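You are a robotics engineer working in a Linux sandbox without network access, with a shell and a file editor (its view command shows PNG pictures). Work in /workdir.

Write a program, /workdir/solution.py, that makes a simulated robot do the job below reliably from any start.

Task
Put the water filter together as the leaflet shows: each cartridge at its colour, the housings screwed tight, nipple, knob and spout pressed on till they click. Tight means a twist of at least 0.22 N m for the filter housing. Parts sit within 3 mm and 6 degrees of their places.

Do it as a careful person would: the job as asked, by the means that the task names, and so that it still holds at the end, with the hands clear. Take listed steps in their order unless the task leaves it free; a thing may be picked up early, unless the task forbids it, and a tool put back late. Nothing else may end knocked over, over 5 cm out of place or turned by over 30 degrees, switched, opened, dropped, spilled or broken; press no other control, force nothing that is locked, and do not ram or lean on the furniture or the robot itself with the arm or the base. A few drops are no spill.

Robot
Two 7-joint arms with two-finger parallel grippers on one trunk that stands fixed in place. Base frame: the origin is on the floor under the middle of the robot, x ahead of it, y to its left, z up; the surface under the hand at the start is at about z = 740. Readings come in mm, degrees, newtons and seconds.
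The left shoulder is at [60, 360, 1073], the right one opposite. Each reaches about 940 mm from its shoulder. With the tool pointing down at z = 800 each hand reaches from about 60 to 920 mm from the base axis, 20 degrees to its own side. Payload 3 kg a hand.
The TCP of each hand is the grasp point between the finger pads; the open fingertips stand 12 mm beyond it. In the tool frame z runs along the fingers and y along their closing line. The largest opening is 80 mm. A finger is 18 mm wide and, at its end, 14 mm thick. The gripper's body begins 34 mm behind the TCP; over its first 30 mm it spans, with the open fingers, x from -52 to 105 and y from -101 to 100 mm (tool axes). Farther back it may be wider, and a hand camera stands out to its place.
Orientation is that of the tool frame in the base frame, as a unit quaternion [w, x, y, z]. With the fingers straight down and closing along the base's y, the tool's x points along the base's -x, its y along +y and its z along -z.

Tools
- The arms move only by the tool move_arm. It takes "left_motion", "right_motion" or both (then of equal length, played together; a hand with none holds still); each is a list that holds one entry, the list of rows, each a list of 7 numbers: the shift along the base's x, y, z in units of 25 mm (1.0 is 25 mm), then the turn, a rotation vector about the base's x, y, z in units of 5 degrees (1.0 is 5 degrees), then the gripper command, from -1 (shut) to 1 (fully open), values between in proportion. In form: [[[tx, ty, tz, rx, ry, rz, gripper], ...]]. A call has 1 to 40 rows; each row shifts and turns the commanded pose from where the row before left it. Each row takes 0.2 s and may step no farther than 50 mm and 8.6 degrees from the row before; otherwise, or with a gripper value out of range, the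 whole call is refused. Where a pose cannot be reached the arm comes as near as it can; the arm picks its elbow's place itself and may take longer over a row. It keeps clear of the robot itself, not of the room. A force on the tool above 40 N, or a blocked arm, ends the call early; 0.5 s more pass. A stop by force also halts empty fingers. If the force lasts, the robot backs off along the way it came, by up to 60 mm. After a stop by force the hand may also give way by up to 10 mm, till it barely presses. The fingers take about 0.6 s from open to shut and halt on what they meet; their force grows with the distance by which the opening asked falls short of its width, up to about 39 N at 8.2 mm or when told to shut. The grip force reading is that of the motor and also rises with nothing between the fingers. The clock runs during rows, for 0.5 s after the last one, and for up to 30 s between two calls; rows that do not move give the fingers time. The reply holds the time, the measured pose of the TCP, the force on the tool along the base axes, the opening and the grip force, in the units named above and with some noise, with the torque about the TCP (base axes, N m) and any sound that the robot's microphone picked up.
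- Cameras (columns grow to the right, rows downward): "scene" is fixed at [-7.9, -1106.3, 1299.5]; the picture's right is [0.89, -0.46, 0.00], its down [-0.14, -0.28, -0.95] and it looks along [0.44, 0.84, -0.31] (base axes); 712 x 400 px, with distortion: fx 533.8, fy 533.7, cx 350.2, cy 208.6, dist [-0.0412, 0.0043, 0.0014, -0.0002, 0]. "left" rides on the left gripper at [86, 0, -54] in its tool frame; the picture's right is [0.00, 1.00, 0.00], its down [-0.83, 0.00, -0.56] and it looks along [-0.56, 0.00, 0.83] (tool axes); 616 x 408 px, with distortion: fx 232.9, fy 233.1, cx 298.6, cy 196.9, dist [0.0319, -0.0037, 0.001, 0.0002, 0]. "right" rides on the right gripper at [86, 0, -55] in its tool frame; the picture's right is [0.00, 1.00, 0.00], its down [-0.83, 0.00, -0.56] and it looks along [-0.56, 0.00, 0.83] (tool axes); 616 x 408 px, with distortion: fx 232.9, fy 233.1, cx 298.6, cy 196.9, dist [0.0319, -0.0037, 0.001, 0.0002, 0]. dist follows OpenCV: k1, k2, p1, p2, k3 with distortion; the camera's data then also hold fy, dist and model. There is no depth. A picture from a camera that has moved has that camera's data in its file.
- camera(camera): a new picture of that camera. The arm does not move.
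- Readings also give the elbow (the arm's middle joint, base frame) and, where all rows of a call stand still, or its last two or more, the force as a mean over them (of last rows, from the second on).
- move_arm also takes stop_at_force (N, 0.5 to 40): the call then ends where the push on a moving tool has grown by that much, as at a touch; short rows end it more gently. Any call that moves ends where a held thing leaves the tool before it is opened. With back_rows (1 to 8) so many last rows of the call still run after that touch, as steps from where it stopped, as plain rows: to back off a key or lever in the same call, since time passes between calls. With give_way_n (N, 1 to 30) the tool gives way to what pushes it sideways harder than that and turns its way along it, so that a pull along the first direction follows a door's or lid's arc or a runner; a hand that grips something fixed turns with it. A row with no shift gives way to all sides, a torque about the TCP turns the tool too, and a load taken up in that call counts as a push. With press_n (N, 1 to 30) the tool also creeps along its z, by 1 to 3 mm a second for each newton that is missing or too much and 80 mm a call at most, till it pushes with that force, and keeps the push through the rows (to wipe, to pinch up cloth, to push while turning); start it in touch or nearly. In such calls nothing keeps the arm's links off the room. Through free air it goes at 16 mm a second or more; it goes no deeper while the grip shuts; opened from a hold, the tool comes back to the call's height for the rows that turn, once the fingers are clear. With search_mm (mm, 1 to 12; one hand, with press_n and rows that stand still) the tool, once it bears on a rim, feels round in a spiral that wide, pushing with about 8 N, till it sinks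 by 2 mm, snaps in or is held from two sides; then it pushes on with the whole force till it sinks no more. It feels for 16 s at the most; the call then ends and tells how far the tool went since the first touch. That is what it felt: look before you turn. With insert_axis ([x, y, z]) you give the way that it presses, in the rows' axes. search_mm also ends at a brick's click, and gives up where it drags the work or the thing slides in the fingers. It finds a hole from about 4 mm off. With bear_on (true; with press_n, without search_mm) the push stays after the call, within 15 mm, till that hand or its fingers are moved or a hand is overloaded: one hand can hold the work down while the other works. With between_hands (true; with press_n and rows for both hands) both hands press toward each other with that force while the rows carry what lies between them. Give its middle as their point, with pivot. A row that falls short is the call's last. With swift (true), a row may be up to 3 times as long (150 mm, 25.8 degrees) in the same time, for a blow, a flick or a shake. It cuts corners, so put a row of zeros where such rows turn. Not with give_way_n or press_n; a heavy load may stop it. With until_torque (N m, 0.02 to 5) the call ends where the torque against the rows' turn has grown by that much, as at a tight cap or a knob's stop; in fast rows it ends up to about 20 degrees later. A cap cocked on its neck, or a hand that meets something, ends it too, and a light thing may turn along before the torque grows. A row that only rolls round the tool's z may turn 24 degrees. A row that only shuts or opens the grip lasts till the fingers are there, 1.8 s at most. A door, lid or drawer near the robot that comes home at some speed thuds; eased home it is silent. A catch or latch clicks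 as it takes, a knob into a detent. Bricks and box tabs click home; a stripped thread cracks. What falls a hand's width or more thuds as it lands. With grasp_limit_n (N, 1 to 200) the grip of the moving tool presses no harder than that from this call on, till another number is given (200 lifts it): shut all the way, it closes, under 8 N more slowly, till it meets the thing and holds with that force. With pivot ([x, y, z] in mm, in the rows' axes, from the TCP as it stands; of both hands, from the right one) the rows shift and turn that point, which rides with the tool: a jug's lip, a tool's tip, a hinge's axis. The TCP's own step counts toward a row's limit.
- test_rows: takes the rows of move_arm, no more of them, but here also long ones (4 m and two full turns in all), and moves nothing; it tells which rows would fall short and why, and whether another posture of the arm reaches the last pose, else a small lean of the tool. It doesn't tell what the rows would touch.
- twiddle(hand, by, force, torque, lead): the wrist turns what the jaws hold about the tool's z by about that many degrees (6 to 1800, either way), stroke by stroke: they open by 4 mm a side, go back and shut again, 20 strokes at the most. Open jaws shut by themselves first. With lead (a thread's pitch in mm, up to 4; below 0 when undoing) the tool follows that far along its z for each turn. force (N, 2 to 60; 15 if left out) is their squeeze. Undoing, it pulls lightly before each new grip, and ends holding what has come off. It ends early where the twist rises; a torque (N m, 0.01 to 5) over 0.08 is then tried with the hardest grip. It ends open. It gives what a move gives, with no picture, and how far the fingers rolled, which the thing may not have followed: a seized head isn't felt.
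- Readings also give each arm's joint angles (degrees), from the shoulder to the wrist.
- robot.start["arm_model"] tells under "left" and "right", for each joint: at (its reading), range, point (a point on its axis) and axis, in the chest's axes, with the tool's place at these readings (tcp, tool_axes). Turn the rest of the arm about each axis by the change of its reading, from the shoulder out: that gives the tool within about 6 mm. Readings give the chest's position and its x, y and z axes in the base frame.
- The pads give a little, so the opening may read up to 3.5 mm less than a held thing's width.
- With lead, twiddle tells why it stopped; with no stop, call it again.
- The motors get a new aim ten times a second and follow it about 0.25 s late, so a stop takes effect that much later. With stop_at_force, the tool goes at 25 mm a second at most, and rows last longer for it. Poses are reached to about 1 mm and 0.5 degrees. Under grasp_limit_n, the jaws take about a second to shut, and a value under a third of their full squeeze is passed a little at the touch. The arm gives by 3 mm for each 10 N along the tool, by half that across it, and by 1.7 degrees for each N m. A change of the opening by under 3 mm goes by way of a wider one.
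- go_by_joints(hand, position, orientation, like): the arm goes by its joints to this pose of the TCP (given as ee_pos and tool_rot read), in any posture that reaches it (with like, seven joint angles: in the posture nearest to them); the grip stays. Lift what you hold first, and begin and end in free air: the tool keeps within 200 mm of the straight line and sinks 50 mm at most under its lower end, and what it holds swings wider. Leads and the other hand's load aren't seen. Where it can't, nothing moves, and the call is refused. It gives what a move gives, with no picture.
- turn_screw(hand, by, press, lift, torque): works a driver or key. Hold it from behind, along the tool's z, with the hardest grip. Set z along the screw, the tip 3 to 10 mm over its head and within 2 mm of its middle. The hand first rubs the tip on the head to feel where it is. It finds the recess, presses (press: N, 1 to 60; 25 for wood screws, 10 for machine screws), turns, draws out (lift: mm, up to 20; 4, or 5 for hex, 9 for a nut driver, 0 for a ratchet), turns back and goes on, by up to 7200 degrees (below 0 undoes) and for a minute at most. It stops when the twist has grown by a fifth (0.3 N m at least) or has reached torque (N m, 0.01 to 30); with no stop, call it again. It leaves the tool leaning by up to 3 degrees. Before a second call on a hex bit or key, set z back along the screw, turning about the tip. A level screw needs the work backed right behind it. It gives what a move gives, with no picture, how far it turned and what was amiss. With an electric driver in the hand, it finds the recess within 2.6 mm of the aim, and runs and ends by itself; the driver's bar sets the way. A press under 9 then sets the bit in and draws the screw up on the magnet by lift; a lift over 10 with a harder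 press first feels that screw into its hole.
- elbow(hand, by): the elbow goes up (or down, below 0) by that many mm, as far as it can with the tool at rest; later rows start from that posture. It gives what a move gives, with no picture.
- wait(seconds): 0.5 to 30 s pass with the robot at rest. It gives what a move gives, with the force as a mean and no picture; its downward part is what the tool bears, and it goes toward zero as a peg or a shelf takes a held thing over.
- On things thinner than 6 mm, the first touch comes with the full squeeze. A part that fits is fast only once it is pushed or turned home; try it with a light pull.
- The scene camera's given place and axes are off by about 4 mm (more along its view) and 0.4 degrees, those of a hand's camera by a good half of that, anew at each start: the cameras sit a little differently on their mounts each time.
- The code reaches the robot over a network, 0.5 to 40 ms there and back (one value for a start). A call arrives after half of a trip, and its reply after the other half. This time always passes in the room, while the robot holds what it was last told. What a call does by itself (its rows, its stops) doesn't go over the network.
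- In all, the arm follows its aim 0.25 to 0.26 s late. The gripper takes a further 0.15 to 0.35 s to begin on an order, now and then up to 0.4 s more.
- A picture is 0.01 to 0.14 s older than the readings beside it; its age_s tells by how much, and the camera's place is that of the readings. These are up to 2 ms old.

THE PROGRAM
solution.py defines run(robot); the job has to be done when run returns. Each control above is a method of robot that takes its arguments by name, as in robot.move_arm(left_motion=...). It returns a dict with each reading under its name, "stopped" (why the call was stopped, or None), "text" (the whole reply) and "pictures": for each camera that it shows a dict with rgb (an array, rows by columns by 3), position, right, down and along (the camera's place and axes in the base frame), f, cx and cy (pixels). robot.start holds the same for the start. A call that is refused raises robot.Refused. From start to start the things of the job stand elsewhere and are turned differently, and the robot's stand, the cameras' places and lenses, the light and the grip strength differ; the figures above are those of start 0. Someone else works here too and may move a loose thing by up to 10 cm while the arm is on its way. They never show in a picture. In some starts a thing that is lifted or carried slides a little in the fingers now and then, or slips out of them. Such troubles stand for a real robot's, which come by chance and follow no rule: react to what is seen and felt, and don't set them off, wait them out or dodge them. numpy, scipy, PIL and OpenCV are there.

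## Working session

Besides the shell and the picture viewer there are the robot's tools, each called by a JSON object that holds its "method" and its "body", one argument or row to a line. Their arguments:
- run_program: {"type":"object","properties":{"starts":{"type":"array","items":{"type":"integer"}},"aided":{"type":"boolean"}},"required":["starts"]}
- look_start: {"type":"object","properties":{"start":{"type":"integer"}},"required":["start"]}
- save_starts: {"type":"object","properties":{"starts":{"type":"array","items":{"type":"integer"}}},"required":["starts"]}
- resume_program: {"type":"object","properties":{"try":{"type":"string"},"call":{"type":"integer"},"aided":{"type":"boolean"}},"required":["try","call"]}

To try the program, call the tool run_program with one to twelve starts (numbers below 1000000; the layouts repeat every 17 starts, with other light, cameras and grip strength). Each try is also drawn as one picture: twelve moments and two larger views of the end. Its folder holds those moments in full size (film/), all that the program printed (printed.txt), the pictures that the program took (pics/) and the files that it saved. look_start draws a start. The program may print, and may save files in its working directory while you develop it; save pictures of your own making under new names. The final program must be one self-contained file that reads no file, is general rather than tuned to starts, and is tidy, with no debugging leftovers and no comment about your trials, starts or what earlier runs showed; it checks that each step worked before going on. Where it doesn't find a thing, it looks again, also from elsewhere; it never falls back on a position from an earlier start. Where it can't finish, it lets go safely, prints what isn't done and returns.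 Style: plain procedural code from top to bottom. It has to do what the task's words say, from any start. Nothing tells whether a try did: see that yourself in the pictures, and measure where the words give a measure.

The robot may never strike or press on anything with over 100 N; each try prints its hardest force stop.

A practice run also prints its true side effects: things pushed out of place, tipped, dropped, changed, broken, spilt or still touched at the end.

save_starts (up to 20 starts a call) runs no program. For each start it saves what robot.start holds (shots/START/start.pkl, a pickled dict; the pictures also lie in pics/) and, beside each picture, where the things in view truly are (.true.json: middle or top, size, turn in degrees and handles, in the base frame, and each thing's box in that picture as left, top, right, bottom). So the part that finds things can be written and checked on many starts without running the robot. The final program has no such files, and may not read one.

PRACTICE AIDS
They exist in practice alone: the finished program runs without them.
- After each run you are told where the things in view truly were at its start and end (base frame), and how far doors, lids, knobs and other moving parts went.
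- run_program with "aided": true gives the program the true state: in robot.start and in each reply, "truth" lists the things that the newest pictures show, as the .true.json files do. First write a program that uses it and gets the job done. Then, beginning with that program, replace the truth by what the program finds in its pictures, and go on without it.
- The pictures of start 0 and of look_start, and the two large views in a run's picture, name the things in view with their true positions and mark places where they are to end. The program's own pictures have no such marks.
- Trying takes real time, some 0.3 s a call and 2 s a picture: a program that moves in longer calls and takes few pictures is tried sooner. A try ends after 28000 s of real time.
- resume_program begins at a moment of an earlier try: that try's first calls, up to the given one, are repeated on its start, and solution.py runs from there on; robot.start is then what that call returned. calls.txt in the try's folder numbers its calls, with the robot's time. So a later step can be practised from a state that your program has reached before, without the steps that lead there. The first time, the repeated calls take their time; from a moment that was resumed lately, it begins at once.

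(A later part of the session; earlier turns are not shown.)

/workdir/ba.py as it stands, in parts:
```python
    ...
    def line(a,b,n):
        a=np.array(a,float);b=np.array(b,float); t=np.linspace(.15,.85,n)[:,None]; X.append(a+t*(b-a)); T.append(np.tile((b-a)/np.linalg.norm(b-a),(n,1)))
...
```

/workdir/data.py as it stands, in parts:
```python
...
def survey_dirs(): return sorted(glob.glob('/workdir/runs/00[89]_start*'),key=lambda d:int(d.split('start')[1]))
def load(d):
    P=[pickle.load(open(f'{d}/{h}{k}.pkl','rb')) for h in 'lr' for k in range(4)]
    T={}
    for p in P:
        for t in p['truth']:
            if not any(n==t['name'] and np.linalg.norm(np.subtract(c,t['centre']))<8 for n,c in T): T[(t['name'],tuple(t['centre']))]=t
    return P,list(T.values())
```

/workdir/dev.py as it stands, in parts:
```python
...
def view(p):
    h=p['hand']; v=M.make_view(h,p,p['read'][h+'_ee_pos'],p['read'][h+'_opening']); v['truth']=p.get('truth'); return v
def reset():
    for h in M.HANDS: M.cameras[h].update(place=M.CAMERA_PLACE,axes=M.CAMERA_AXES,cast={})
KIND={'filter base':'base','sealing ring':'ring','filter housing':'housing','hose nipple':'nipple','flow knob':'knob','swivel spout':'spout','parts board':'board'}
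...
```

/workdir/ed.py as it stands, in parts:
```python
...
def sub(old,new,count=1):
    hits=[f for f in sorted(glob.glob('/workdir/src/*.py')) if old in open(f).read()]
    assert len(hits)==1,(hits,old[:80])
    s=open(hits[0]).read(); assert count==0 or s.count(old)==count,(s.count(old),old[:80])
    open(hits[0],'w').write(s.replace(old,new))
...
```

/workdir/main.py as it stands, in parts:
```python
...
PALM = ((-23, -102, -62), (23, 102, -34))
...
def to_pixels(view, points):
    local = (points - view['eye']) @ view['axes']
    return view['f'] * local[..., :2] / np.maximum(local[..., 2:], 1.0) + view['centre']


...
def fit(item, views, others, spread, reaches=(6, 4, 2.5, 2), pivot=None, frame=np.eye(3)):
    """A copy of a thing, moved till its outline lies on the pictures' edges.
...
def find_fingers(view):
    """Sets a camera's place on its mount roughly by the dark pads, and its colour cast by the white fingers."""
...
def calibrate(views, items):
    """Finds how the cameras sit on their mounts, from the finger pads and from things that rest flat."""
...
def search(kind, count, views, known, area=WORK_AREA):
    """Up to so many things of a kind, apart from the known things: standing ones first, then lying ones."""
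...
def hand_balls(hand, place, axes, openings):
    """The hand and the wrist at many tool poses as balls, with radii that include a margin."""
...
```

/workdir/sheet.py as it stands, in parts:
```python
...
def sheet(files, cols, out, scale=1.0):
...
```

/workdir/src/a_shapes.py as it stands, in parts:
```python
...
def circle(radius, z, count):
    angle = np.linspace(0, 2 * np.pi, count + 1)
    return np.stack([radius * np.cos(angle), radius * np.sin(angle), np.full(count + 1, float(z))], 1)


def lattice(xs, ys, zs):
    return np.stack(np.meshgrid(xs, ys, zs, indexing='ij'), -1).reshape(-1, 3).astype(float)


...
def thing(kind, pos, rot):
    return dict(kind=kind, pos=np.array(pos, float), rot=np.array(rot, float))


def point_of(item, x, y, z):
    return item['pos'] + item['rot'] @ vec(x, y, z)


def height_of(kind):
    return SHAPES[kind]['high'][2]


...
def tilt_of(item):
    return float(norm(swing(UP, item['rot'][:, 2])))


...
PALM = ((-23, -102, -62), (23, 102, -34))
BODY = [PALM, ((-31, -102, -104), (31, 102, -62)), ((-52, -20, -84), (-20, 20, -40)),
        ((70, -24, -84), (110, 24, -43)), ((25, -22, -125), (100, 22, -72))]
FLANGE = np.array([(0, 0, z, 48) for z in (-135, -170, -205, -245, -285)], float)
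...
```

```bash
cd /workdir; cat src/c_search.py; cat src/d_plan.py
```

```text
# ---------------------------------------------------------------- finding things

FLAT = ('base', 'board', 'leaflet')
FIXTURES = ('racks', 'socket')
RESTING = (15, 15, 0.3, 0.05, 0.05, 8)
FREE = (15, 15, 6, 12, 12, 15)
WORK_AREA = (vec(250, -850), vec(1150, 850))


def orientations(kind):
    """The ways in which a thing may stand or lie, in groups that differ only by a turn about the vertical."""
    if kind in FLAT:
        groups = [(0, 0, {'base': range(0, 360, 4), 'board': range(-180, 0, 4), 'leaflet': range(-130, -50, 3)}[kind])]
    elif kind == 'spout':
        groups = [(0, 0, range(0, 360, 12))] + [(88, spin, range(0, 360, 6)) for spin in (0, 180)]
    elif kind == 'ring':
        groups = [(0, 0, [0])] + [(tilt, 0, range(0, 360, 40)) for tilt in (15, 32)]
    elif kind in CARTRIDGES:
        groups = [(0, 0, [0]), (90, 0, range(0, 180, 10)), (72, 0, range(0, 360, 15)), (50, 0, range(0, 360, 20))]
    elif kind == 'knob':
        groups = [(0, 0, [0]), (23, 0, range(0, 360, 45)), (90, 0, range(0, 180, 20))]
    else:
        groups = [(0, 0, [0]), (180, 0, [0])] + [(tilt, 0, range(0, 360, 12)) for tilt in (90, 72, 108)]
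    return [turn(np.outer(yaws, UP)) @ turn((0, tilt, 0)) @ turn((0, 0, spin)) for tilt, spin, yaws in groups]


def level_at(points, items):
    """The height of the flat surface under each point: the table, a board, a rack or the base."""
    level = np.full(points.shape[:-1], TABLE)
    for item in items:
        for middle, _, half, is_round, _ in SHAPES[item['kind']]['solids'] if item['kind'] != 'leaflet' else ():
            inside = (abs((points - item['pos']) @ item['rot'] - middle) < half)[..., :2].all(-1) & (not is_round)
            level = np.maximum(level, inside * (TABLE + middle[2] + half[2]))
    return level


def candidates(kind, rots, views, known, area):
    """The best places in an area for a thing in some orientations, by colours and edges, with their scores."""
    spots = SHAPES[kind]['spots']
    step = {'board': 8, 'leaflet': 9, 'base': 5, 'housing': 5, 'ring': 3, 'nipple': 3}.get(kind, 4)
    levels = (0,) if kind in FLAT else (0, BOARD, 2 * BOARD, DECK) if kind == 'ring' else (0, BOARD, DECK)
    heights = TABLE + vec(*levels) - (0 if kind in FLAT else underside(kind, rots[0])) + rots[0, 2] @ spots[0][0]
    anchors = lattice(*(np.arange(low, high, step) for low, high in zip(*area)), heights)
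    for leaflet in (other for other in known if other['kind'] == 'leaflet'):
        behind = (anchors - leaflet['pos']) @ leaflet['rot'] + vec(0, 96, 0)
        anchors = anchors[(behind[:, 1] < 0) | (abs(behind[:, 0]) > 210 + behind[:, 1] / 4)]
    share = colour_share(views, anchors, spots[0][1])
    seeds = np.flatnonzero(share > 0.45)
    seeds = seeds[gap(anchors[seeds], [other for other in known if other['kind'] not in FIXTURES], 2) > 1]
    found = [(np.zeros((1, 3)), rots[:1], np.zeros(1))]
    for batch in np.array_split(seeds, 1 + len(seeds) * len(rots) // 150000):
        which, way = np.repeat(batch, len(rots)), np.tile(np.arange(len(rots)), len(batch))
        total = share[which]
        for count, (spot, colour) in enumerate(spots[1:], 2):
            total = total + colour_share(views, anchors[which] + (rots @ (spot - spots[0][0]))[way], colour)
            keep = total > (0.35 if len(rots) == 1 else 0.55) * count - 0.1
            which, way, total = which[keep], way[keep], total[keep]
        if len(which):
            pos = anchors[which] - (rots @ spots[0][0])[way]
            score = edge_share(views, kind, pos, rots, way) * np.sqrt(total / len(spots))
            keep = np.argsort(-score)[:2000]
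            found.append((pos[keep], rots[way[keep]], score[keep]))
    return found


def rate(item, views):
    """A fitted thing with how sure it is, by its edges, its colours and how much of it is in sight."""
    colours = [colour_share(views, point_of(item, *spot), colour) for spot, colour in SHAPES[item['kind']]['spots']]
    return dict(item, sure=item['match'] * item['seen'] / (item['seen'] + 0.25) * min(1, np.mean(colours) / 0.6))


def settle(item, views, others):
    """Fits a thing as standing or lying flat if it nearly does, and else freely."""
    if item['kind'] in FLAT:
        return fit(item, views, others, RESTING)
    item = fit(item, views, others, FREE)
    kind, axis = item['kind'], item['rot'][:, 2]
    level = level_at(middle_of(item), others)
    for direction in () if kind == 'spout' else (UP, -UP, unit(axis * vec(1, 1, 0))):
        lean = swing(axis, direction)
        if norm(lean) < (9 if kind in ('knob', 'ring') else 4 if direction[2] else 2.5):
            flat = dict(item)
            displace(flat, np.r_[0, 0, 0, lean], middle_of(flat), np.eye(3))
            height = flat['pos'][2] + underside(kind, flat['rot']) - level
            flat['pos'] = flat['pos'] - UP * height * (abs(height) < (12 if kind in CARTRIDGES and direction[2] else 4.5))
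            return fit(flat, views, others, RESTING, (2.5, 2))
    return item


def is_clear_of(item, others):
    """Whether a thing could be where it seems to be, without sinking into the table or into other things."""
    if item['kind'] in FLAT:
        return gap(item['pos'] + UP, others, 60) > 50
    solids = SHAPES[item['kind']]['solids']
    points = np.array([point_of(item, *middle) for middle, _, _, _, _ in solids])
    room = gap(points, [other for other in others if other['kind'] not in FIXTURES], 30)
    room -= [min(half) for _, _, half, _, _ in solids]
    twins = [other for other in others if other['kind'] == item['kind'] and norm(middle_of(other) - middle_of(item)) < 25]
    return room.min() > -4 and not twins and item['pos'][2] + underside(item['kind'], item['rot']) > TABLE - 5


def search(kind, count, views, known, area=WORK_AREA):
    """Up to so many things of a kind, apart from the known things: standing ones first, then lying ones."""
    fitted, found = [], []
    groups = orientations(kind)
    for stage in (groups[:1], groups[1:]) if len(groups) > 1 and kind != 'knob' else (groups,):
        rough = [batch for rots in stage for batch in candidates(kind, rots, views, known, area)]
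        pos, rot, score = (np.concatenate(column) for column in zip(*rough))
        tips = pos + rot @ SHAPES[kind]['low'] if kind in FLAT + ('spout',) else pos + rot[:, :, 2] * height_of(kind)
        for _ in range(4 + 3 * count):
            best = score.argmax()
            if score[best] < 0.12:
                break
            fitted.append(rate(settle(thing(kind, pos[best], rot[best]), views, known), views))
            score[(norm(pos - pos[best]) < 7.5) & (norm(tips - tips[best]) < 7.5)] = 0
            score[norm(pos + tips - pos[best] - tips[best]) < 70] *= 0.75
        found = []
        for item in sorted(fitted, key=lambda item: -item['sure']):
            if item['sure'] > 0.4 and len(found) < count and is_clear_of(item, known + found):
                found.append(item)
        if len(found) == count and found[-1]['sure'] > (0.45 if kind == 'spout' else 0.56):
            break
    return found


# ---------------------------------------------------------------- planning
# A tool pose is (place, axes). A hold is a tool pose in the frame of the part that it grips.

DOWN = np.diag([-1.0, 1.0, -1.0])
UPPER_ARM, FOREARM, FULL_STRETCH = 326.6, 392.8, 712.0
SPINS = np.arange(0, 360, 10)

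# For each part: its width between the pads, the squeeze, the heights on its axis at which it may be
# gripped, and the largest slant between its axis and the fingers with which it is put in place.
GRIPS = {
    'ring': dict(width=55, squeeze=25, heights=[10.5], slant=0),
    'housing': dict(width=54, squeeze=200, heights=[117, 63], slant=0),
    'nipple': dict(width=22, squeeze=200, heights=[17], slant=45),
    'knob': dict(width=28, squeeze=200, heights=[15], slant=45),
    'spout': dict(width=11, squeeze=200, heights=[151, 120], slant=90),
}
GRIPS.update({name: dict(width=34, squeeze=200, heights=[86, 52], slant=45) for name in CARTRIDGES})
shoulders = {}


def balls(low, high, radius):
    """Balls that fill a box, as rows of x, y, z and radius."""
    low, high = vec(*low) + radius, vec(*high) - radius
    centres = lattice(*(np.linspace(a, b, 1 + int(np.ceil((b - a) / radius / 1.5))) for a, b in zip(low, high)))
    return np.c_[centres, np.full(len(centres), radius)]


def posture(hand, place, axes):
    """For tool poses, with the elbow up: the wrist's middle, its hinge, the forearm's direction, and the
    angles by which the wrist is bent and twisted."""
    fingers = axes[..., 2]
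    out = unit((place - 207 * fingers - shoulders[hand]) * vec(1, 1, 0))
    for _ in range(3):
        wrist = place - 207 * fingers - 88 * out
        span = wrist - shoulders[hand]
        ahead = unit(span * vec(1, 1, 0))
        cosine = (norm(span) ** 2 + FOREARM ** 2 - UPPER_ARM ** 2) / (2 * norm(span) * FOREARM)
        dip = (np.arccos(np.clip(cosine, -1, 1)) - np.arcsin(unit(span)[..., 2]) + np.radians(12))[..., None]
        forearm = ahead * np.cos(dip) - UP * np.sin(dip)
        hinge = np.cross(forearm, fingers)
        hinge = unit(hinge * np.sign(np.sum(hinge * np.cross(UP, ahead), -1) + 0.3 * norm(hinge))[..., None]
                     + 0.1 * np.cross(UP, ahead))
        out = unit(np.cross(fingers, hinge))
    bend = np.degrees(np.arctan2(np.sum(forearm * out, -1), np.sum(forearm * fingers, -1)))
    twist = np.degrees(np.arctan2(-np.sum(axes[..., 1] * out, -1), -np.sum(axes[..., 0] * out, -1)))
    return wrist, hinge, forearm, bend, wrapped(twist + (45 if hand == 'left' else -45))


def hand_balls(hand, place, axes, openings):
    """The hand and the wrist at many tool poses as balls, with radii that include a margin."""
    finger = np.vstack([balls(*box, 4) for box in FINGER])
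    parts = [np.c_[side, finger[:, 3]] for opening in openings for side in both_fingers(finger[:, :3], opening)]
    parts += [balls(*box, 12) + vec(0, 0, 0, 6) for box in BODY] + [FLANGE + vec(0, 0, 0, 8)]
    local = np.vstack(parts)
    wrist, hinge, forearm, _, _ = posture(hand, place, axes)
    links = [wrist + k * hinge for k in (-75, 0, 75)] + [wrist + k * hinge - 90 * forearm for k in (-50, 50)]
    centres = np.concatenate([local[:, :3] @ axes.transpose(0, 2, 1) + place[:, None], np.stack(links, 1)], 1)
    return centres, np.r_[local[:, 3], [75] * len(links)]


def pose_costs(hand, place, axes, openings, others, part=None, lift=60):
    """How awkward each tool pose is, coming straight down to it: infinite if out of reach or touching something."""
    cost = (norm(swing(-UP, axes[..., 2])) / 30) ** 2 + 8 * axes[:, 2, 1] ** 2
    cost[axes[:, 2, 2] > -0.2] = np.inf
    for height in (0, lift):
        wrist, _, _, bend, twist = posture(hand, place + height * UP, axes)
        stretch = norm(wrist - shoulders[hand])
        cost += (np.maximum(stretch - 680, 0) / 30) ** 2 + (np.maximum(25 - bend, 0) / 30) ** 2 + (twist / 150) ** 4
        cost[(stretch > FULL_STRETCH) | (stretch < 260) | (bend < -15) | (bend > 150) | (abs(twist) > 150)] = np.inf
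    for height in (0, 25, 55):
        alive = np.flatnonzero(np.isfinite(cost))
        if not len(alive):
            break
        centres, radii = hand_balls(hand, place[alive] + height * UP, axes[alive], openings)
        cost[alive[(centres[..., 2] - radii).min(1) < TABLE + 0.5]] = np.inf
        for other in others:
            if height == 0 or other['kind'] == 'spout':
                room = room_around(centres, radii, [other], 24)
                near = 0 if other['kind'] == 'board' else 3 * (1 - room / 24) ** 2
                cost[alive] += np.where(room < 0.5, np.inf, near)
        if part is not None:
            cost[alive[room_around(centres[:, radii > 5], radii[radii > 5] - 4, [part], 1) < 0]] = np.inf
    return cost


def room_around(centres, radii, items, limit):
    """For each row of balls, how far the nearest of them stays from the things, up to a limit."""
    return np.min([gap(centres[:, radii == radius], items, limit + radius).min(1) - radius for radius in set(radii)], 0)


def styles_of(kind):
    """The ways to grip a part: slant of the fingers to its axis, height on it, and how far the pads stay back."""
    slants = [0] if kind == 'ring' else range(-135, 136, 15)
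    return [(slant, height, back) for slant in slants for height in GRIPS[kind]['heights'] for back in (0, 2.5, 6)
            if (height == GRIPS[kind]['heights'][0] or abs(slant) >= 60) and (kind != 'ring' or back < 3)]


def hold_of(style, spin):
    slant, height, back = style
    axes = turn(np.multiply.outer(spin, UP)) @ turn((0, slant, 0)) @ DOWN
    return height * UP - back * axes[..., 2], axes


def tool_pose(part, hold):
    return hold[0] @ part['rot'].T + part['pos'], part['rot'] @ hold[1]


def hold_costs(hand, part, others):
    """How awkward it is to grip a part or to let go of it, for each style and each spin round its axis."""
    kind, grip = part['kind'], GRIPS[part['kind']]
    styles = styles_of(kind)
    seated = 'seat' in part
    if kind == 'ring' and seated:
        part = dict(part, pos=part['pos'] + 2.5 * UP)
    costs = np.full((len(styles), len(SPINS)), np.inf)
    for k, (slant, height, back) in enumerate(styles):
        if abs(slant) <= grip['slant'] or not seated:
            place, axes = tool_pose(part, hold_of(styles[k], SPINS))
            costs[k] = pose_costs(hand, place, axes, (grip['width'], grip['width'] + 16), others, part,
                                  135 if kind == 'housing' and seated else 60)
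            costs[k] += back / 5 + (height != grip['heights'][0]) + (slant != 0) * (1.0 if seated else 0.2)
    if kind == 'spout':
        costs += np.where(SPINS % 90, np.inf, np.where(SPINS % 180, 0, 4) + 6 * (SPINS == 90))
    return costs


def squared_up(part):
    """The same round part, with its y axis level, so that the fingers can close level across it."""
    if part['kind'] == 'spout':
        return part
    return dict(part, rot=turn(heading(part['rot'][:, 2]) * UP) @ turn((0, tilt_of(part), 0)))


def reversed_part(part):
    """The part turned end for end in the same space."""
    return dict(part, pos=point_of(part, 0, 0, height_of(part['kind'])), rot=part['rot'] @ DOWN)


def station(part, others, lean=0):
    """A pose of a part with the costs of taking it from there and of leaving it there, perhaps leaning."""
    part = squared_up(part)
    take = {hand: hold_costs(hand, part, others) for hand in HANDS}
    if not lean:
        return dict(part=part, take=take, left_as=part, leave=take)
    leaning = rested(part['kind'], middle_of(part), part['rot'] @ turn((0, lean, 0)), others)
    return dict(part=part, take=take, left_as=leaning, leave={hand: hold_costs(hand, leaning, others) for hand in HANDS})


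def rested(kind, spot, rot, others):
    """A part that rests with its middle over a spot."""
    pos = spot - rot[:, 2] * height_of(kind) / 2
    pos[2] = level_at(spot, others) - underside(kind, rot)
    return thing(kind, pos, rot)


def carry_plan(source, target):
    """The cheapest way for one hand to take a part from one station to another."""
    kind, plans = source['part']['kind'], []
    for hand in HANDS:
        spin_apart = abs(wrapped(SPINS[:, None] - SPINS + heading(source['part']['rot'][:, 1])
                                 - heading(target['left_as']['rot'][:, 1])))
        turning = np.where(SPINS[:, None] == SPINS, 0, np.inf) if kind == 'spout' else spin_apart / 300
        total = source['take'][hand][:, :, None] + target['leave'][hand][:, None, :] + turning
        style, first, last = np.unravel_index(total.argmin(), total.shape)
        goal = dict(target['left_as'], rot=target['left_as']['rot'] @ turn((SPINS[last] - SPINS[first]) * UP))
        plans.append(dict(cost=total.min(), hand=hand, part=source['part'], goal=goal,
                          hold=hold_of(styles_of(kind)[style], SPINS[first])))
    return min(plans, key=cost_of)


def cost_of(plan):
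    return plan['cost']


def free_spots(others, radius, count):
    """Level places on or between the boards with room round them, the roomiest first and well apart."""
    corners = [point_of(item, x, y, 0)[:2] for item in others if item['kind'] in ('base', 'board')
               for x, y, _ in lattice(*zip(SHAPES[item['kind']]['low'], SHAPES[item['kind']]['high']))]
    hull = cv2.convexHull(np.array(corners, np.float32))
    spots = lattice(np.arange(380, 860, 15), np.arange(-600, 601, 15), [0])
    inside = np.array([cv2.pointPolygonTest(hull, (x, y), True) for x, y, _ in spots])
    spots[:, 2] = level_at(spots, others)
    level = (level_at(spots[:, None] + circle(radius + 8, 0, 12), others) == spots[:, 2:]).all(1)
    room = gap(spots + 12 * UP, [item for item in others if item['kind'] != 'board'], 150)
    merit = np.where(level & (inside > radius + 15) & (room > radius + 14), room + np.minimum(inside, 80), -np.inf)
    merit -= abs(spots[:, 1]) / 4
    chosen = []
    while len(chosen) < count and np.isfinite(merit.max()):
        chosen.append(spots[merit.argmax()])
        merit[norm(spots - chosen[-1]) < 70] = -np.inf
    return chosen


def sources_of(part, others):
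    """The stations from which a loose part can be taken. A cartridge is alike at both ends."""
    if part['kind'] in CARTRIDGES and tilt_of(part) > 40:
        return [station(part, others), station(reversed_part(part), others)]
    return [station(part, others)]


def stopovers(kind, others, lying):
    """Stations at which a part can be set down to be gripped anew, standing or lying."""
    lean = 20 if kind in ('knob', 'nipple') else 0
    if not lying:
        return [] if kind == 'spout' else [
            station(rested(kind, spot, turn(yaw * UP) @ turn((0, 0.01, 0)), others), others, tilt)
            for k, spot in enumerate(free_spots(others, GRIPS[kind]['width'] / 2, 12))
            for yaw, tilt in [(0, 0)] + [(yaw, lean) for yaw in range(0, 360, 90) if lean and k < 3]]
    return [station(rested(kind, spot, turn(yaw * UP) @ turn((0, 90, 0)) @ turn(spin * UP), others), others, lean)
            for spot in free_spots(others, height_of(kind) / 2 + 5, 3) if kind != 'ring'
            for yaw in range(0, 360, 45) for spin in ((0, 180) if kind == 'spout' else (0,))]


def roundabout_plan(sources, targets, others):
    """The first leg of the cheapest way to a seat on which the part is set down once or twice."""
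    kind, stops, plan = sources[0]['part']['kind'], [], dict(cost=np.inf)
    for lying in (False, True):
        stops += stopovers(kind, others, lying)
        onward = [min(carry_plan(stop, target)['cost'] for target in targets) for stop in stops]
        for _ in range(2):
            for source in sources:
                for stop, rest in zip(stops, onward):
                    leg = carry_plan(source, stop)
                    plan = min(plan, dict(leg, cost=leg['cost'] + rest + 6), key=cost_of)
            if np.isfinite(plan['cost']):
                return plan
            onward = [min([own] + [carry_plan(stop, then)['cost'] + rest + 6 for then, rest in zip(stops, onward)
                                   if np.isfinite(rest)]) for stop, own in zip(stops, onward)]
    return plan


def plan_step(seats, things):
    """The next carry toward filling one of the seats, or None. A part that is in the way is moved aside."""
    def without(*items):
        return [other for other in things if not any(other is item for item in items)]

    def best_plan(part, others, direct):
        sources = sources_of(part, others)
        targets = [station(seat, others) for seat in seats if seat['kind'] == part['kind']]
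        if direct or not any(np.isfinite(cost).any() for source in sources for cost in source['take'].values()):
            plan = min((carry_plan(source, target) for source in sources for target in targets), key=cost_of)
        else:
            plan = roundabout_plan(sources, targets, others)
        return dict(plan, loose=part)

    loose = [item for item in things if item['kind'] in GRIPS and 'seat' not in item]
    wanted = [part for part in loose if any(seat['kind'] == part['kind'] for seat in seats)]
    plan = dict(cost=np.inf)
    for direct in (True, False):
        for part in wanted:
            if direct or plan['cost'] > 22:
                plan = min(plan, best_plan(part, without(part), direct), key=cost_of)
    if np.isfinite(plan['cost']):
        return plan
    pairs = [(norm(middle_of(part) - middle_of(other)), k) for part in wanted for k, other in enumerate(loose)
             if other is not part]
    for distance, k in sorted(pairs):
        others = without(loose[k])
        legs = [carry_plan(source, stop) for source in sources_of(loose[k], others) if distance < 190
                for stop in stopovers(loose[k]['kind'], others, False)
                if min(norm(middle_of(stop['part']) - middle_of(part)) for part in wanted) > max(150, distance + 40)]
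        plan = min(legs + [plan], key=cost_of)
        if np.isfinite(plan['cost']):
            return dict(plan, loose=loose[k])
    return None


def steer(hand, pose):
    """A tool pose as six numbers that can be blended: its place, its lean, and its yaw within the wrist's range."""
    place, axes = pose
    lean = swing(-UP, axes[:, 2])
    expected = heading(place - shoulders[hand]) + posture(hand, place, axes)[4] + (-45 if hand == 'left' else 45)
    return np.r_[place, lean[:2], expected + wrapped(heading(turn(-lean) @ -axes[:, 0]) - expected)]


def blend(hand, poses, stride=45.0, least=1):
    """The places and axes, in steps that fit into a row each, of a way through some tool poses."""
    marks = [steer(hand, pose) for pose in poses]
    way = [marks[0]]
    for a, b in zip(marks, marks[1:]):
        count = int(np.ceil(max(least, norm((b - a)[:3]) / stride, (norm((b - a)[3:5]) + abs(b - a)[5]) / 8.4)))
        way += list(np.linspace(a, b, count + 1)[1:])
    way = np.array(way)
    return way[:, :3], turn(way[:, 3:] * vec(1, 1, 0)) @ turn(way[:, 3:] * UP) @ DOWN


def route(hand, start, end, things, load=None):
    """Tool poses that lead up, across and down, no higher than it takes to clear everything."""
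    def raised(pose, height):
        place = vec(*pose[0][:2], max(height, pose[0][2]))
        excess = norm(posture(hand, place, pose[1])[0] - shoulders[hand]) - FULL_STRETCH
        return place - max(excess, 0) * 1.1 * unit((place - shoulders[hand]) * vec(1, 1, 0)), pose[1]

    for height in np.arange(min(start[0][2], end[0][2], 1100), 1161, 20):
        poses = [raised(start, height), raised(end, height)]
        places, axes = blend(hand, poses, 20)
        centres, radii = hand_balls(hand, places, axes, (20, 80))
        if load is not None:
            centres = np.concatenate([centres, load @ axes.transpose(0, 2, 1) + places[:, None]], 1)
            radii = np.r_[radii, np.full(len(load), 4.0)]
        if room_around(centres, radii, things, 20).min() > 15 and (centres[..., 2] - radii).min() > TABLE + 20:
            break
    return poses + [end]
```

```bash
cd /workdir; cat dev.py ed.py data.py lib0.py t2.py; ls runs | tail -30; ls runs/013_start0
```

```text
import glob,pickle,time,types,sys,numpy as np,cv2
from data import *
from sheet import sheet
def source(): return ''.join(open(f).read() for f in sorted(glob.glob('/workdir/src/[a-z]_*.py')))
open('/workdir/main.py','w').write(source())
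import main as M
np.set_printoptions(precision=2,suppress=True,linewidth=170)
def view(p):
    h=p['hand']; v=M.make_view(h,p,p['read'][h+'_ee_pos'],p['read'][h+'_opening']); v['truth']=p.get('truth'); return v
def reset():
    for h in M.HANDS: M.cameras[h].update(place=M.CAMERA_PLACE,axes=M.CAMERA_AXES,cast={})
KIND={'filter base':'base','sealing ring':'ring','filter housing':'housing','hose nipple':'nipple','flow knob':'knob','swivel spout':'spout','parts board':'board'}
def from_truth(t):
    k=KIND.get(t['name'],t['name']); R=M.turn((0,0,t['yaw'])); c=np.array(t['centre'],float)
    if k=='spout': c+=R@[0,28,0]
    c[2]=t['foot_top_z'][0]
    return M.thing(k,c,R)
def draw(v,items,s=1,others=None):
    im=cv2.resize(np.clip(v['image'],0,255).astype(np.uint8)[...,::-1],None,fx=s,fy=s,interpolation=cv2.INTER_CUBIC)
    fr=cv2.resize(v['free'].astype(np.uint8),im.shape[1::-1]); im[fr==0]=im[fr==0]*.75
    for it in items:
        X=M.visible_outline(v,it,items if others is None else others)[0]
        for u in M.to_pixels(v,X): cv2.circle(im,tuple(np.round(((u+.5)*s-.5)*16).astype(int).tolist()),10 if s<2 else 18,(0,255,0),-1,cv2.LINE_AA,4)
    return im[::-1,::-1].copy()
import glob
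def sub(old,new,count=1):
    hits=[f for f in sorted(glob.glob('/workdir/src/*.py')) if old in open(f).read()]
    assert len(hits)==1,(hits,old[:80])
    s=open(hits[0]).read(); assert count==0 or s.count(old)==count,(s.count(old),old[:80])
    open(hits[0],'w').write(s.replace(old,new))
def func(name,new):
    import re
    for f in sorted(glob.glob('/workdir/src/*.py')):
        s=open(f).read(); m=re.search(r'^def '+name+r'\(.*?(?=^\S|\Z)',s[:],re.S|re.M) if ('def '+name+'(') in s else None
        if m:
            a=m.start(); n=re.search(r'\n\n\n(?=\S)|\n*\Z',s[a:]); b=a+n.end()
            open(f,'w').write(s[:a]+(new.strip('\n')+'\n\n\n' if new.strip() else '')+s[b:]); return
    raise Exception(name)
import pickle,glob,numpy as np
def survey_dirs(): return sorted(glob.glob('/workdir/runs/00[89]_start*'),key=lambda d:int(d.split('start')[1]))
def load(d):
    P=[pickle.load(open(f'{d}/{h}{k}.pkl','rb')) for h in 'lr' for k in range(4)]
    T={}
    for p in P:
        for t in p['truth']:
            if not any(n==t['name'] and np.linalg.norm(np.subtract(c,t['centre']))<8 for n,c in T): T[(t['name'],tuple(t['centre']))]=t
    return P,list(T.values())
import numpy as np, pickle, cv2
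from scipy.spatial.transform import Rotation as Rot
S={}
def init(robot):
    S['robot']=robot; S['r']=robot.start; S['grip']={h:(1.0 if robot.start[h+'_grip_force']<3 and robot.start[h+'_opening']>75 else (-1 if robot.start[h+'_grip_force']>3 else robot.start[h+'_opening']/40-1)) for h in ('left','right')}; S['n']=0
def pose(h):
    q=S['r'][h+'_tool_rot']
    return np.array(S['r'][h+'_ee_pos'],float), Rot.from_quat([q[1],q[2],q[3],q[0]]).as_matrix()
def Rz(a): return Rot.from_euler('z',a,degrees=True).as_matrix()
def Ry(a): return Rot.from_euler('y',a,degrees=True).as_matrix()
def Rx(a): return Rot.from_euler('x',a,degrees=True).as_matrix()
DOWN=np.diag([-1.,1,-1])
def down(yaw=0,pitch=0): return Rz(yaw)@Ry(-pitch)@DOWN
def rows(p0,R0,p,R,g,step=45,astep=8):
    d=np.array(p,float)-p0; w=Rot.from_matrix(R@R0.T).as_rotvec(degrees=True)
    n=int(max(1,np.ceil(np.linalg.norm(d)/step),np.ceil(np.linalg.norm(w)/astep)))
    return [list(map(float,list(d/n/25)+list(w/n/5)+[g]))]*n
def brief(h):
    r=S['r']; p,R=pose(h)
    return f"t{r['time']:.1f} {h} p{np.round(p,1).tolist()} z{np.round(R[:,2],3).tolist()} yaw{np.degrees(np.arctan2(-R[0,1],R[1,1])):.1f} F{r[h+'_wrist_force']} M{r[h+'_moment']} open {r[h+'_opening']} gf {r[h+'_grip_force']} stop {r['stopped']} "+' | '.join(l for l in r['text'].split('\n') if not l.startswith(('left_','right_','time','chest')))
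def call(h,rs,**kw):
    for i in range(0,len(rs),40):
        S['r']=S['robot'].move_arm(**{h+'_motion':[rs[i:i+40]]},**kw)
        print(brief(h))
        if S['r']['stopped']: break
    return S['r']
def move(h,p=None,R=None,g=None,step=45,astep=8,**kw):
    p0,R0=pose(h)
    if g is not None: S['grip'][h]=g/40-1
    return call(h,rows(p0,R0,p0 if p is None else p,R0 if R is None else R,S['grip'][h],step,astep),**kw)
def grip(h,g,**kw):
    S['grip'][h]=g/40-1
    return call(h,[[0,0,0,0,0,0,S['grip'][h]]],**kw)
def snap(h,name=None):
    r=S['robot'].camera(camera=h); pic=r['pictures'][h]
    S['n']+=1
    pic=dict(pic); pic['truth']=r.get('truth'); pic['read']={k:v for k,v in S['r'].items() if k not in('pictures','truth')}; pic['hand']=h
    pickle.dump(pic,open(f"{name or S['n']}.pkl",'wb'))
    return pic
def camat(h,cam,R):
    return move(h,np.array(cam,float)-R@np.array([86,0,-54.]),R)

def wait(h,t=0.5):
    S['r']=S['robot'].wait(seconds=t); print('wait',brief(h))
def lookat(h,pt,dist,yaw,pitch):
    R=down(yaw,pitch); a=R@np.array([-.563,0,.827])
    camat(h,np.array(pt)-a*dist,R); wait(h); return snap(h)
C={}
def sync(h): C[h]=pose(h)
def go(h,p=None,R=None,g=None,step=45,astep=8,still=0,**kw):
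    if h not in C: sync(h)
    p0,R0=C[h]; p=p0 if p is None else np.array(p,float); R=R0 if R is None else R
    if g is not None: S['grip'][h]=g/40-1
    r=call(h,rows(p0,R0,p,R,S['grip'][h],step,astep)+[[0,0,0,0,0,0,S['grip'][h]]]*still,**kw)
    C[h]=(p,R)
    if r['stopped'] or 'press_n' in kw: sync(h)
    return r
def fine(h,p,R=None):
    go(h,p,R,step=15)
    for k in range(5):
        e=np.array(p)-pose(h)[0]
        if np.hypot(*e[:2])<.45: break
        go(h,C[h][0]+.6*e)
def rel(h,d,**kw): 
    if h not in C: sync(h)
    return go(h,C[h][0]+np.array(d),**kw)
def tr(name,T): return [t for t in T if name in t['name']]
def show(pic,*names):
    for t in pic['truth']:
        if any(n in t['name'] for n in names): print('   TRUE',t['name'],t['centre'],t['yaw'],t['tilt'],t['foot_top_z'])
def brief(h):
    r=S['r']; p,R=pose(h)
    return f"t{r['time']:.1f} {h[0]} p{np.round(p,1).tolist()} yaw{np.degrees(np.arctan2(-R[0,1],R[1,1])):.1f} F{r[h+'_wrist_force']} M{r[h+'_moment']} o{r[h+'_opening']} gf{r[h+'_grip_force']} {'STOP' if r['stopped'] else ''} "+' | '.join(l for l in r['text'].split('\n') if not l.startswith(('left_','right_','time','chest','left joints','right joints')))
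from dev import *
N={'base':1,'leaflet':1,'board':2,'ring':3,'housing':3,'ceramic cartridge':1,'carbon cartridge':1,'sediment cartridge':1,'nipple':1,'spout':1,'knob':1}
sel=[int(a) for a in sys.argv[1].split(',')]
for d in survey_dirs():
    s=int(d.split('start')[1])
    if s not in sel: continue
    reset(); P,T=load(d); V=[view(p) for p in P]
    for h in M.mounts: M.calibrate(h,[v for v in V if v['hand']==h])
    known=[]; out=[]
    for k,n in N.items():
        t0=time.time(); F=M.search(k,n,V,known,*[(c[:2]-25,c[:2]+25) for o in known if o['kind']=='socket' and k=='spout' for c in [M.point_of(o,80,-36,0)]]); known+=F[:n]; o=f'{k[:5]} {time.time()-t0:.0f}s'
        for i,f in enumerate(F):
            c=M.point_of(f,0,-28*(k=='spout'),M.height_of(k)/2)
            E=[(c-t['centre'])[:2 if k in M.FLAT else 3] for t in T if KIND.get(t['name'],t['name'])==k]
            e=min(map(np.linalg.norm,E)) if E else -1
            o+=f" {f['sure']:.2f}/{e:.1f}"+(f"/t{M.tilt_of(f):.0f}" if M.tilt_of(f)>1 else '')+('!!' if e>4 else '') if i<n else f" (x{f['sure']:.2f})"
        if k=='board':
            for b in F[:n]:
                c=[M.fit(M.thing(x,b['pos'],b['rot']),V,known,(1,1,.1,.01,.01,.3),(2,2)) for x in M.FIXTURES]; known.append(max(c,key=lambda i:i['match'])); o+=' [%d %.2f %.2f]'%(np.sign(b['pos'][1]),c[0]['match'],c[1]['match'])
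        out.append(o+(' MISSING' if len(F)<n else ''))
    print(s,' | '.join(out),flush=True)
    pickle.dump((known,M.mounts),open(f'v/known{s}.pkl','wb'))
    sheet([draw(V[i],known) for i in (2,1,6,5,0,7)],3,f'v/d{s}.png')
002_start0
003_start0
004_start0
005_start0
006_start0
007_start0
008_start1
008_start12
008_start2
008_start4
009_start10
009_start11
009_start13
009_start14
009_start15
009_start16
009_start3
009_start5
009_start6
009_start7
009_start8
009_start9
011_start1
011_start14
011_start9
012_start1
013_start0
1.pkl
2.pkl
3.pkl
4.pkl
5.pkl
6.pkl
calls.txt
film
film.png
pics
printed.txt
solution.py
```

```bash
cd /workdir; export OMP_NUM_THREADS=1; cat sheet.py; cat > t9.py <<'E'
from dev import *
from scipy.spatial.transform import Rotation as Rot
ims=[]
for i in range(1,7):
    p=pickle.load(open(f'runs/013_start0/{i}.pkl','rb')); v=view(p)
    if i==1: M.find_fingers(v); M.calibrate([v],[])
    r=p['read']; q=r['right_tool_rot']; R=Rot.from_quat([*q[1:],q[0]]).as_matrix(); t=np.array(r['right_ee_pos'])
    s=2
    im=cv2.resize(np.clip(v['image'],0,255).astype(np.uint8)[...,::-1],None,fx=s,fy=s,interpolation=cv2.INTER_CUBIC)
    for lo,hi in M.BODY:
        C=M.lattice(*zip(lo,hi)); U=(M.to_pixels(v,t+C@R.T)+.5)*s
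        for a in range(8):
            for b in range(a):
                if bin(a^b).count('1')==1: cv2.line(im,tuple(U[a].astype(int).tolist()),tuple(U[b].astype(int).tolist()),(0,255,0),1,cv2.LINE_AA)
    cs,rs=M.hand_balls('right',t[None],R[None],(80,))
    for c,rr in zip(cs[0],rs):
        if rr>30:
            u=(M.to_pixels(v,c)+.5)*s; z=(c-v['eye'])@v['axes'][:,2]
            cv2.circle(im,tuple(u.astype(int).tolist()),int(rr*v['f']/z*s),(0,0,255),1,cv2.LINE_AA)
    u=(M.to_pixels(v,t+[0,0,110])*s).astype(int)
    im=cv2.copyMakeBorder(im,400,400,400,400,0)[u[1]+400-280:u[1]+400+280,u[0]+400-280:u[0]+400+280]
    ims.append(im[::-1,::-1].copy()); print(v['eye'],t,r['right_joint angles'])
sheet(ims,3,'v/hand.png')
E
python3 t9.py
```

```text
import sys, cv2, numpy as np
def sheet(files, cols, out, scale=1.0):
    ims=[cv2.imread(f) if isinstance(f,str) else f for f in files]
    ims=[cv2.resize(i,None,fx=scale,fy=scale,interpolation=cv2.INTER_CUBIC if scale>1 else cv2.INTER_AREA) for i in ims]
    h=max(i.shape[0] for i in ims); w=max(i.shape[1] for i in ims)
    rows=(len(ims)+cols-1)//cols
    S=np.zeros((rows*h,cols*w,3),np.uint8)
    for k,i in enumerate(ims):
        r,c=divmod(k,cols); S[r*h:r*h+i.shape[0],c*w:c*w+i.shape[1]]=i
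    cv2.imwrite(out,S)
if __name__=='__main__':
    sheet(sys.argv[4:],int(sys.argv[2]),sys.argv[1],float(sys.argv[3]))Traceback (most recent call last):
  File "/workdir/t9.py", line 15, in <module>
    cs,rs=M.hand_balls('right',t[None],R[None],(80,))
          ~~~~~~~~~~~~^^^^^^^^^^^^^^^^^^^^^^^^^^^^^^^
  File "/workdir/main.py", line 710, in hand_balls
    wrist, hinge, forearm, _, _ = posture(hand, place, axes)
                                  ~~~~~~~^^^^^^^^^^^^^^^^^^^
  File "/workdir/main.py", line 687, in posture
    out = unit((place - 207 * fingers - shoulders[hand]) * vec(1, 1, 0))
                                        ~~~~~~~~~^^^^^^
KeyError: 'right'
```

View /workdir/v/hand.png

```text
The path /workdir/v/hand.png does not exist. Please provide a valid path.
```

```bash
cd /workdir; export OMP_NUM_THREADS=1; echo "M.shoulders.update(left=M.vec(60,360,1073),right=M.vec(60,-360,1073))" >> dev.py; python3 t9.py
```

```text
[ 562.35  265.01 1090.72] [ 560.5 -150.4  999.4] [14.5, 3.9, 8.4, 124.9, -0.8, 51.2, 68.2]
[ 562.36  265.01 1090.72] [ 559.9 -150.3 1000.3] [13.0, 3.8, 9.8, 125.0, -0.8, 51.3, 23.2]
[ 562.36  265.01 1090.72] [ 559.9 -150.4 1000.2] [11.6, 3.8, 11.2, 124.9, -0.9, 51.4, -21.7]
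[ 562.35  265.01 1090.72] [ 559.5 -149.8 1000.2] [10.2, 3.9, 12.7, 124.9, -1.1, 51.5, -66.2]
[ 562.35  265.01 1090.72] [ 560.4 -149.6 1000.6] [8.8, 4.0, 14.2, 124.7, -1.5, 51.5, -111.2]
[ 562.35  265.01 1090.72] [ 559.  -150.1  999.7] [7.3, 3.8, 15.7, 125.2, -1.6, 51.1, -155.9]
```

View /workdir/v/hand.png

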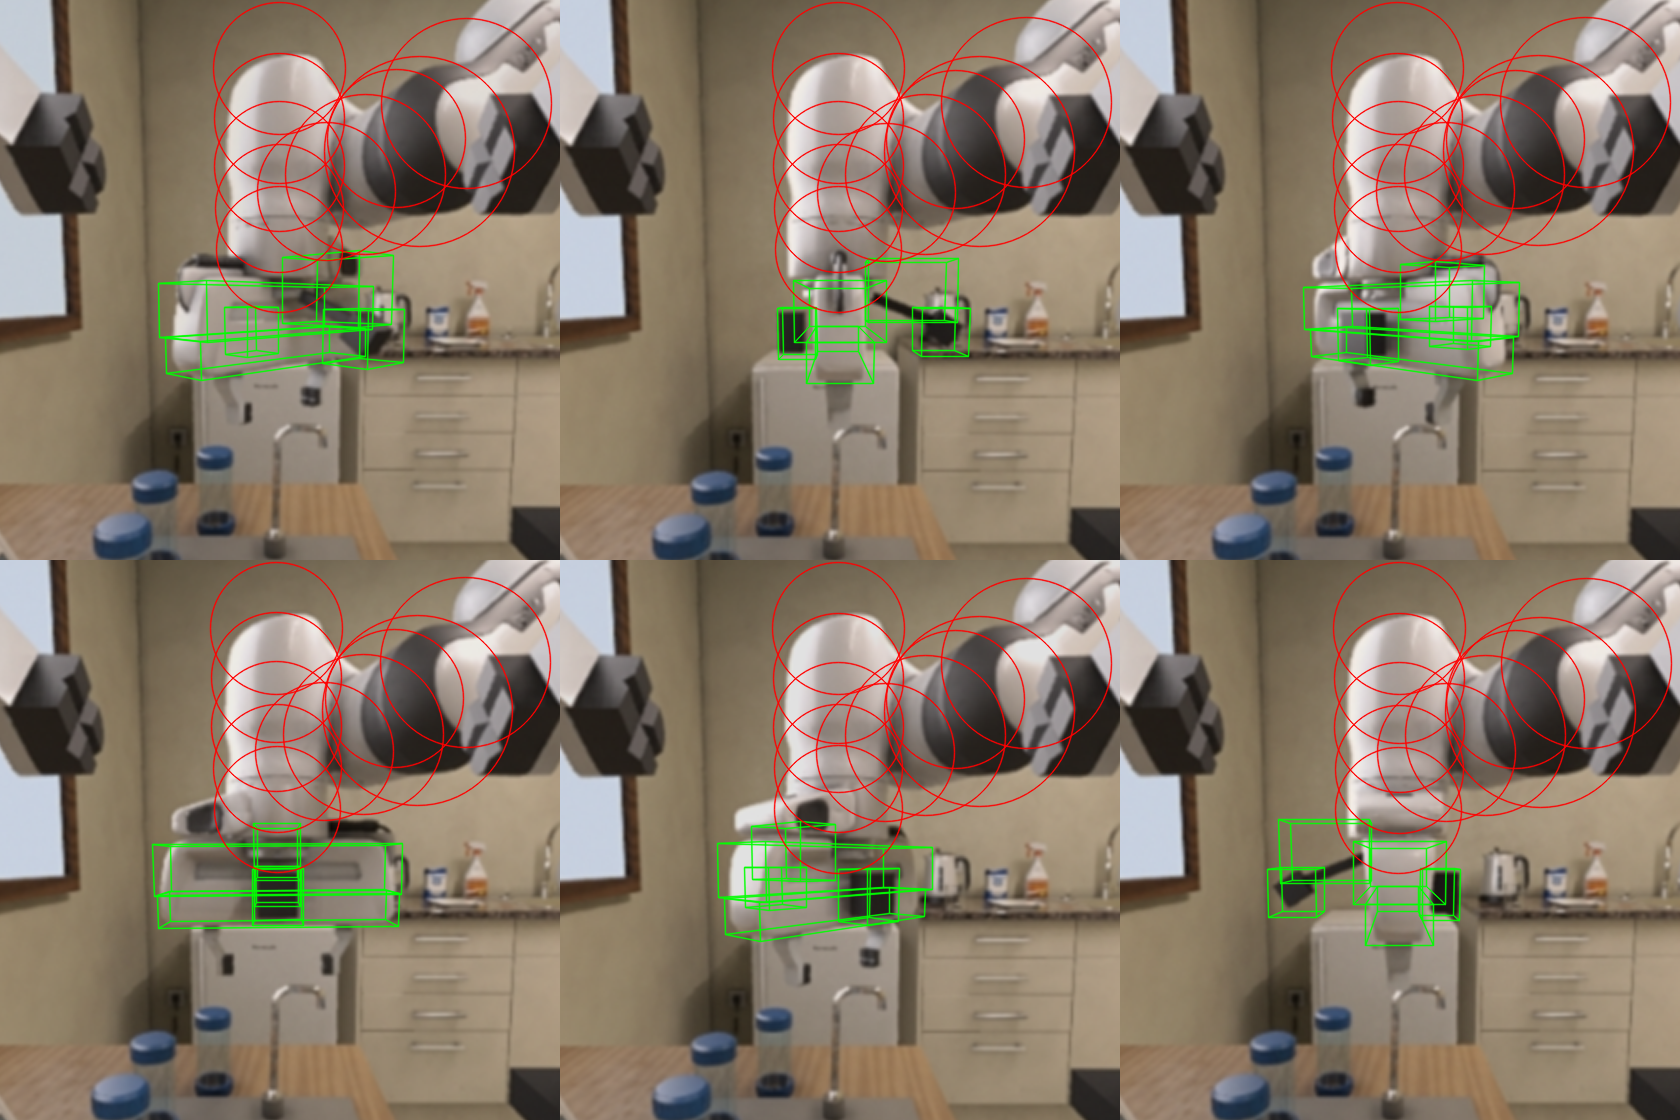

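```bash
cd /workdir; export OMP_NUM_THREADS=1; python3 - <<'E'
from ed import *
sub("""BODY = [PALM, ((-31, -102, -104), (31, 102, -62)), ((-52, -20, -84), (-20, 20, -40)),
        ((70, -24, -84), (110, 24, -43)), ((25, -22, -125), (100, 22, -72))]""",
"""BODY = [PALM, ((-31, -102, -104), (31, 102, -62)), ((-52, -20, -84), (-20, 20, -40)),
        ((70, -24, -84), (110, 24, -43)), ((25, -22, -100), (80, 22, -72)), ((-30, -97, -150), (30, -40, -104))]""")
E
cat > t2.py <<'E'
from dev import *
N={'base':1,'leaflet':1,'board':2,'ring':3,'housing':3,'ceramic cartridge':1,'carbon cartridge':1,'sediment cartridge':1,'nipple':1,'spout':1,'knob':1}
sel=[int(a) for a in sys.argv[1].split(',')]
for d in survey_dirs():
    s=int(d.split('start')[1])
    if s not in sel: continue
    reset(); P,T=load(d); V=[view(p) for p in P]
    for h in M.HANDS: M.find_fingers([v for v in V if v['hand']==h][0])
    M.calibrate(V,[])
    known=[]; out=[]
    for k,n in N.items():
        t0=time.time(); F=M.search(k,n,V,known,*[(c[:2]-25,c[:2]+25) for o in known if o['kind']=='socket' and k=='spout' for c in [M.point_of(o,80,-36,0)]]); known+=F[:n]; o=f'{k[:3]}'
        for i,f in enumerate(F):
            c=M.point_of(f,0,-28*(k=='spout'),M.height_of(k)/2)
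            E=[(c-t['centre'])[:2 if k in M.FLAT else 3] for t in T if KIND.get(t['name'],t['name'])==k]
            e=min(map(np.linalg.norm,E)) if E else -1
            o+=f" {f['sure']:.2f}/{e:.0f}"[0:].replace(' 0.',' ')+(f"/t{M.tilt_of(f):.0f}" if M.tilt_of(f)>3 else '')+('!!' if e>4 else '') if i<n else f" (x{f['sure']:.2f})"
        if k=='board':
            for b in F[:n]:
                c=[M.fit(M.thing(x,b['pos'],b['rot']),V,known,(1,1,.1,.01,.01,.3),(2,2)) for x in M.FIXTURES]; known.append(max(c,key=lambda i:i['match']))
        out.append(o+(' MISSING' if len(F)<n else ''))
    print(s,'|'.join(out),flush=True)
    pickle.dump(known,open(f'v/known{s}.pkl','wb'))
E
python3 t2.py 1,2,3,4,5,6,7,8 > /tmp/a.txt & python3 t2.py 9,10,11,12,13,14,15,16 > /tmp/b.txt; wait; cat /tmp/a.txt /tmp/b.txt
```

```text
1 bas 72/1|lea 76/1|boa 63/2 59/1|rin 78/2 77/1 76/2|hou 62/2 61/2 59/3/t90|cer 73/1|car 78/2/t90|sed 67/1|nip 68/1|spo 65/1|kno 71/2/t90
2 bas 80/2|lea 74/3|boa 67/2 62/1|rin 80/2 80/1 77/1|hou 74/1 73/1 73/1|cer 75/2|car 78/2/t90|sed 83/1/t90|nip 74/0|spo 70/1|kno 87/0
3 bas 77/1|lea 77/1|boa 69/2 65/2|rin 75/2 74/1 73/2|hou 69/3/t90 67/1 67/1|cer 66/1|car 81/1|sed 69/1|nip 65/1|spo 55/3|kno 73/1
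4 bas 68/1|lea 66/2|boa 65/1 63/1|rin 76/1 75/1 74/1|hou 70/1/t90 66/2 56/3/t90|cer 65/0|car 67/1|sed 67/1|nip 66/2|spo 63/1|kno 81/1
5 bas 71/1|lea 73/1|boa 64/2 54/2|rin 79/1 75/1 72/1|hou 63/2/t90 59/2 57/2|cer 75/1|car 82/1|sed 65/1|nip 69/1|spo 62/1|kno 84/1
6 bas 71/1|lea 71/2|boa 64/0 55/0|rin 78/1 77/1 76/1|hou 67/1 66/1 63/2|cer 71/1|car 77/1|sed 46/1|nip 64/1|spo 63/2|kno 77/2
7 bas 77/1|lea 75/2|boa 67/1 60/1|rin 77/1 77/1 76/1|hou 65/1/t90 64/1 62/1/t90|cer 68/1|car 77/1|sed 72/1|nip 70/1|spo 65/1|kno 86/1
8 bas 76/1|lea 74/2|boa 70/0 68/1|rin 76/1 73/1 72/1|hou 65/1 63/1 53/1/t90|cer 74/1|car 80/1|sed 85/0/t90|nip 68/0|spo 56/3|kno 73/0
9 bas 70/2|lea 67/1|boa 63/1 61/2|rin 73/1 66/1 65/1|hou 66/2 59/2 56/2|cer 61/1|car 77/1/t90|sed 63/1|nip 68/2|spo 53/3|kno 85/2
10 bas 74/1|lea 73/2|boa 62/1 57/0|rin 78/2 77/2 74/2|hou 75/1 74/1 73/1|cer 65/1|car 75/1|sed 70/1|nip 75/0|spo 70/1|kno 91/1
11 bas 76/1|lea 63/4!!|boa 65/2 62/0|rin 79/1 77/1 77/1|hou 67/2 65/1 61/1|cer 73/1|car 82/1|sed 69/1|nip 63/1|spo 68/0|kno 87/0
12 bas 69/2|lea 70/1|boa 60/2 52/1|rin 75/2 73/2 72/2|hou 58/1 56/1 50/2|cer 66/1|car 72/2|sed 79/2/t70|nip 63/2|spo 55/2|kno 83/1/t21
13 bas 77/1|lea 71/1|boa 69/1 61/2|rin 76/1 75/1 74/1|hou 74/1 69/1 65/2/t90|cer 70/0|car 80/1|sed 73/1|nip 69/1|spo 66/3|kno 85/2/t21
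14 bas 77/1|lea 72/3|boa 67/0 62/0|rin 79/1 76/1 75/1|hou 74/1 70/1 63/1|cer 71/1|car 79/1|sed 85/1/t90|nip 72/0|spo 63/1|kno 92/0
15 bas 72/1|lea 69/2|boa 57/2 53/3|rin 75/2 74/2 71/2|hou 71/1 65/1 64/1|cer 73/2|car 73/2|sed 63/1|nip 62/1|spo 71/1|kno 75/1/t23
16 bas 73/1|lea 64/3|boa 66/1 52/1|rin 80/1 79/1 78/1|hou 61/2 60/2 59/1|cer 76/1|car 78/1|sed 69/1|nip 63/1|spo 55/1|kno 72/1
```

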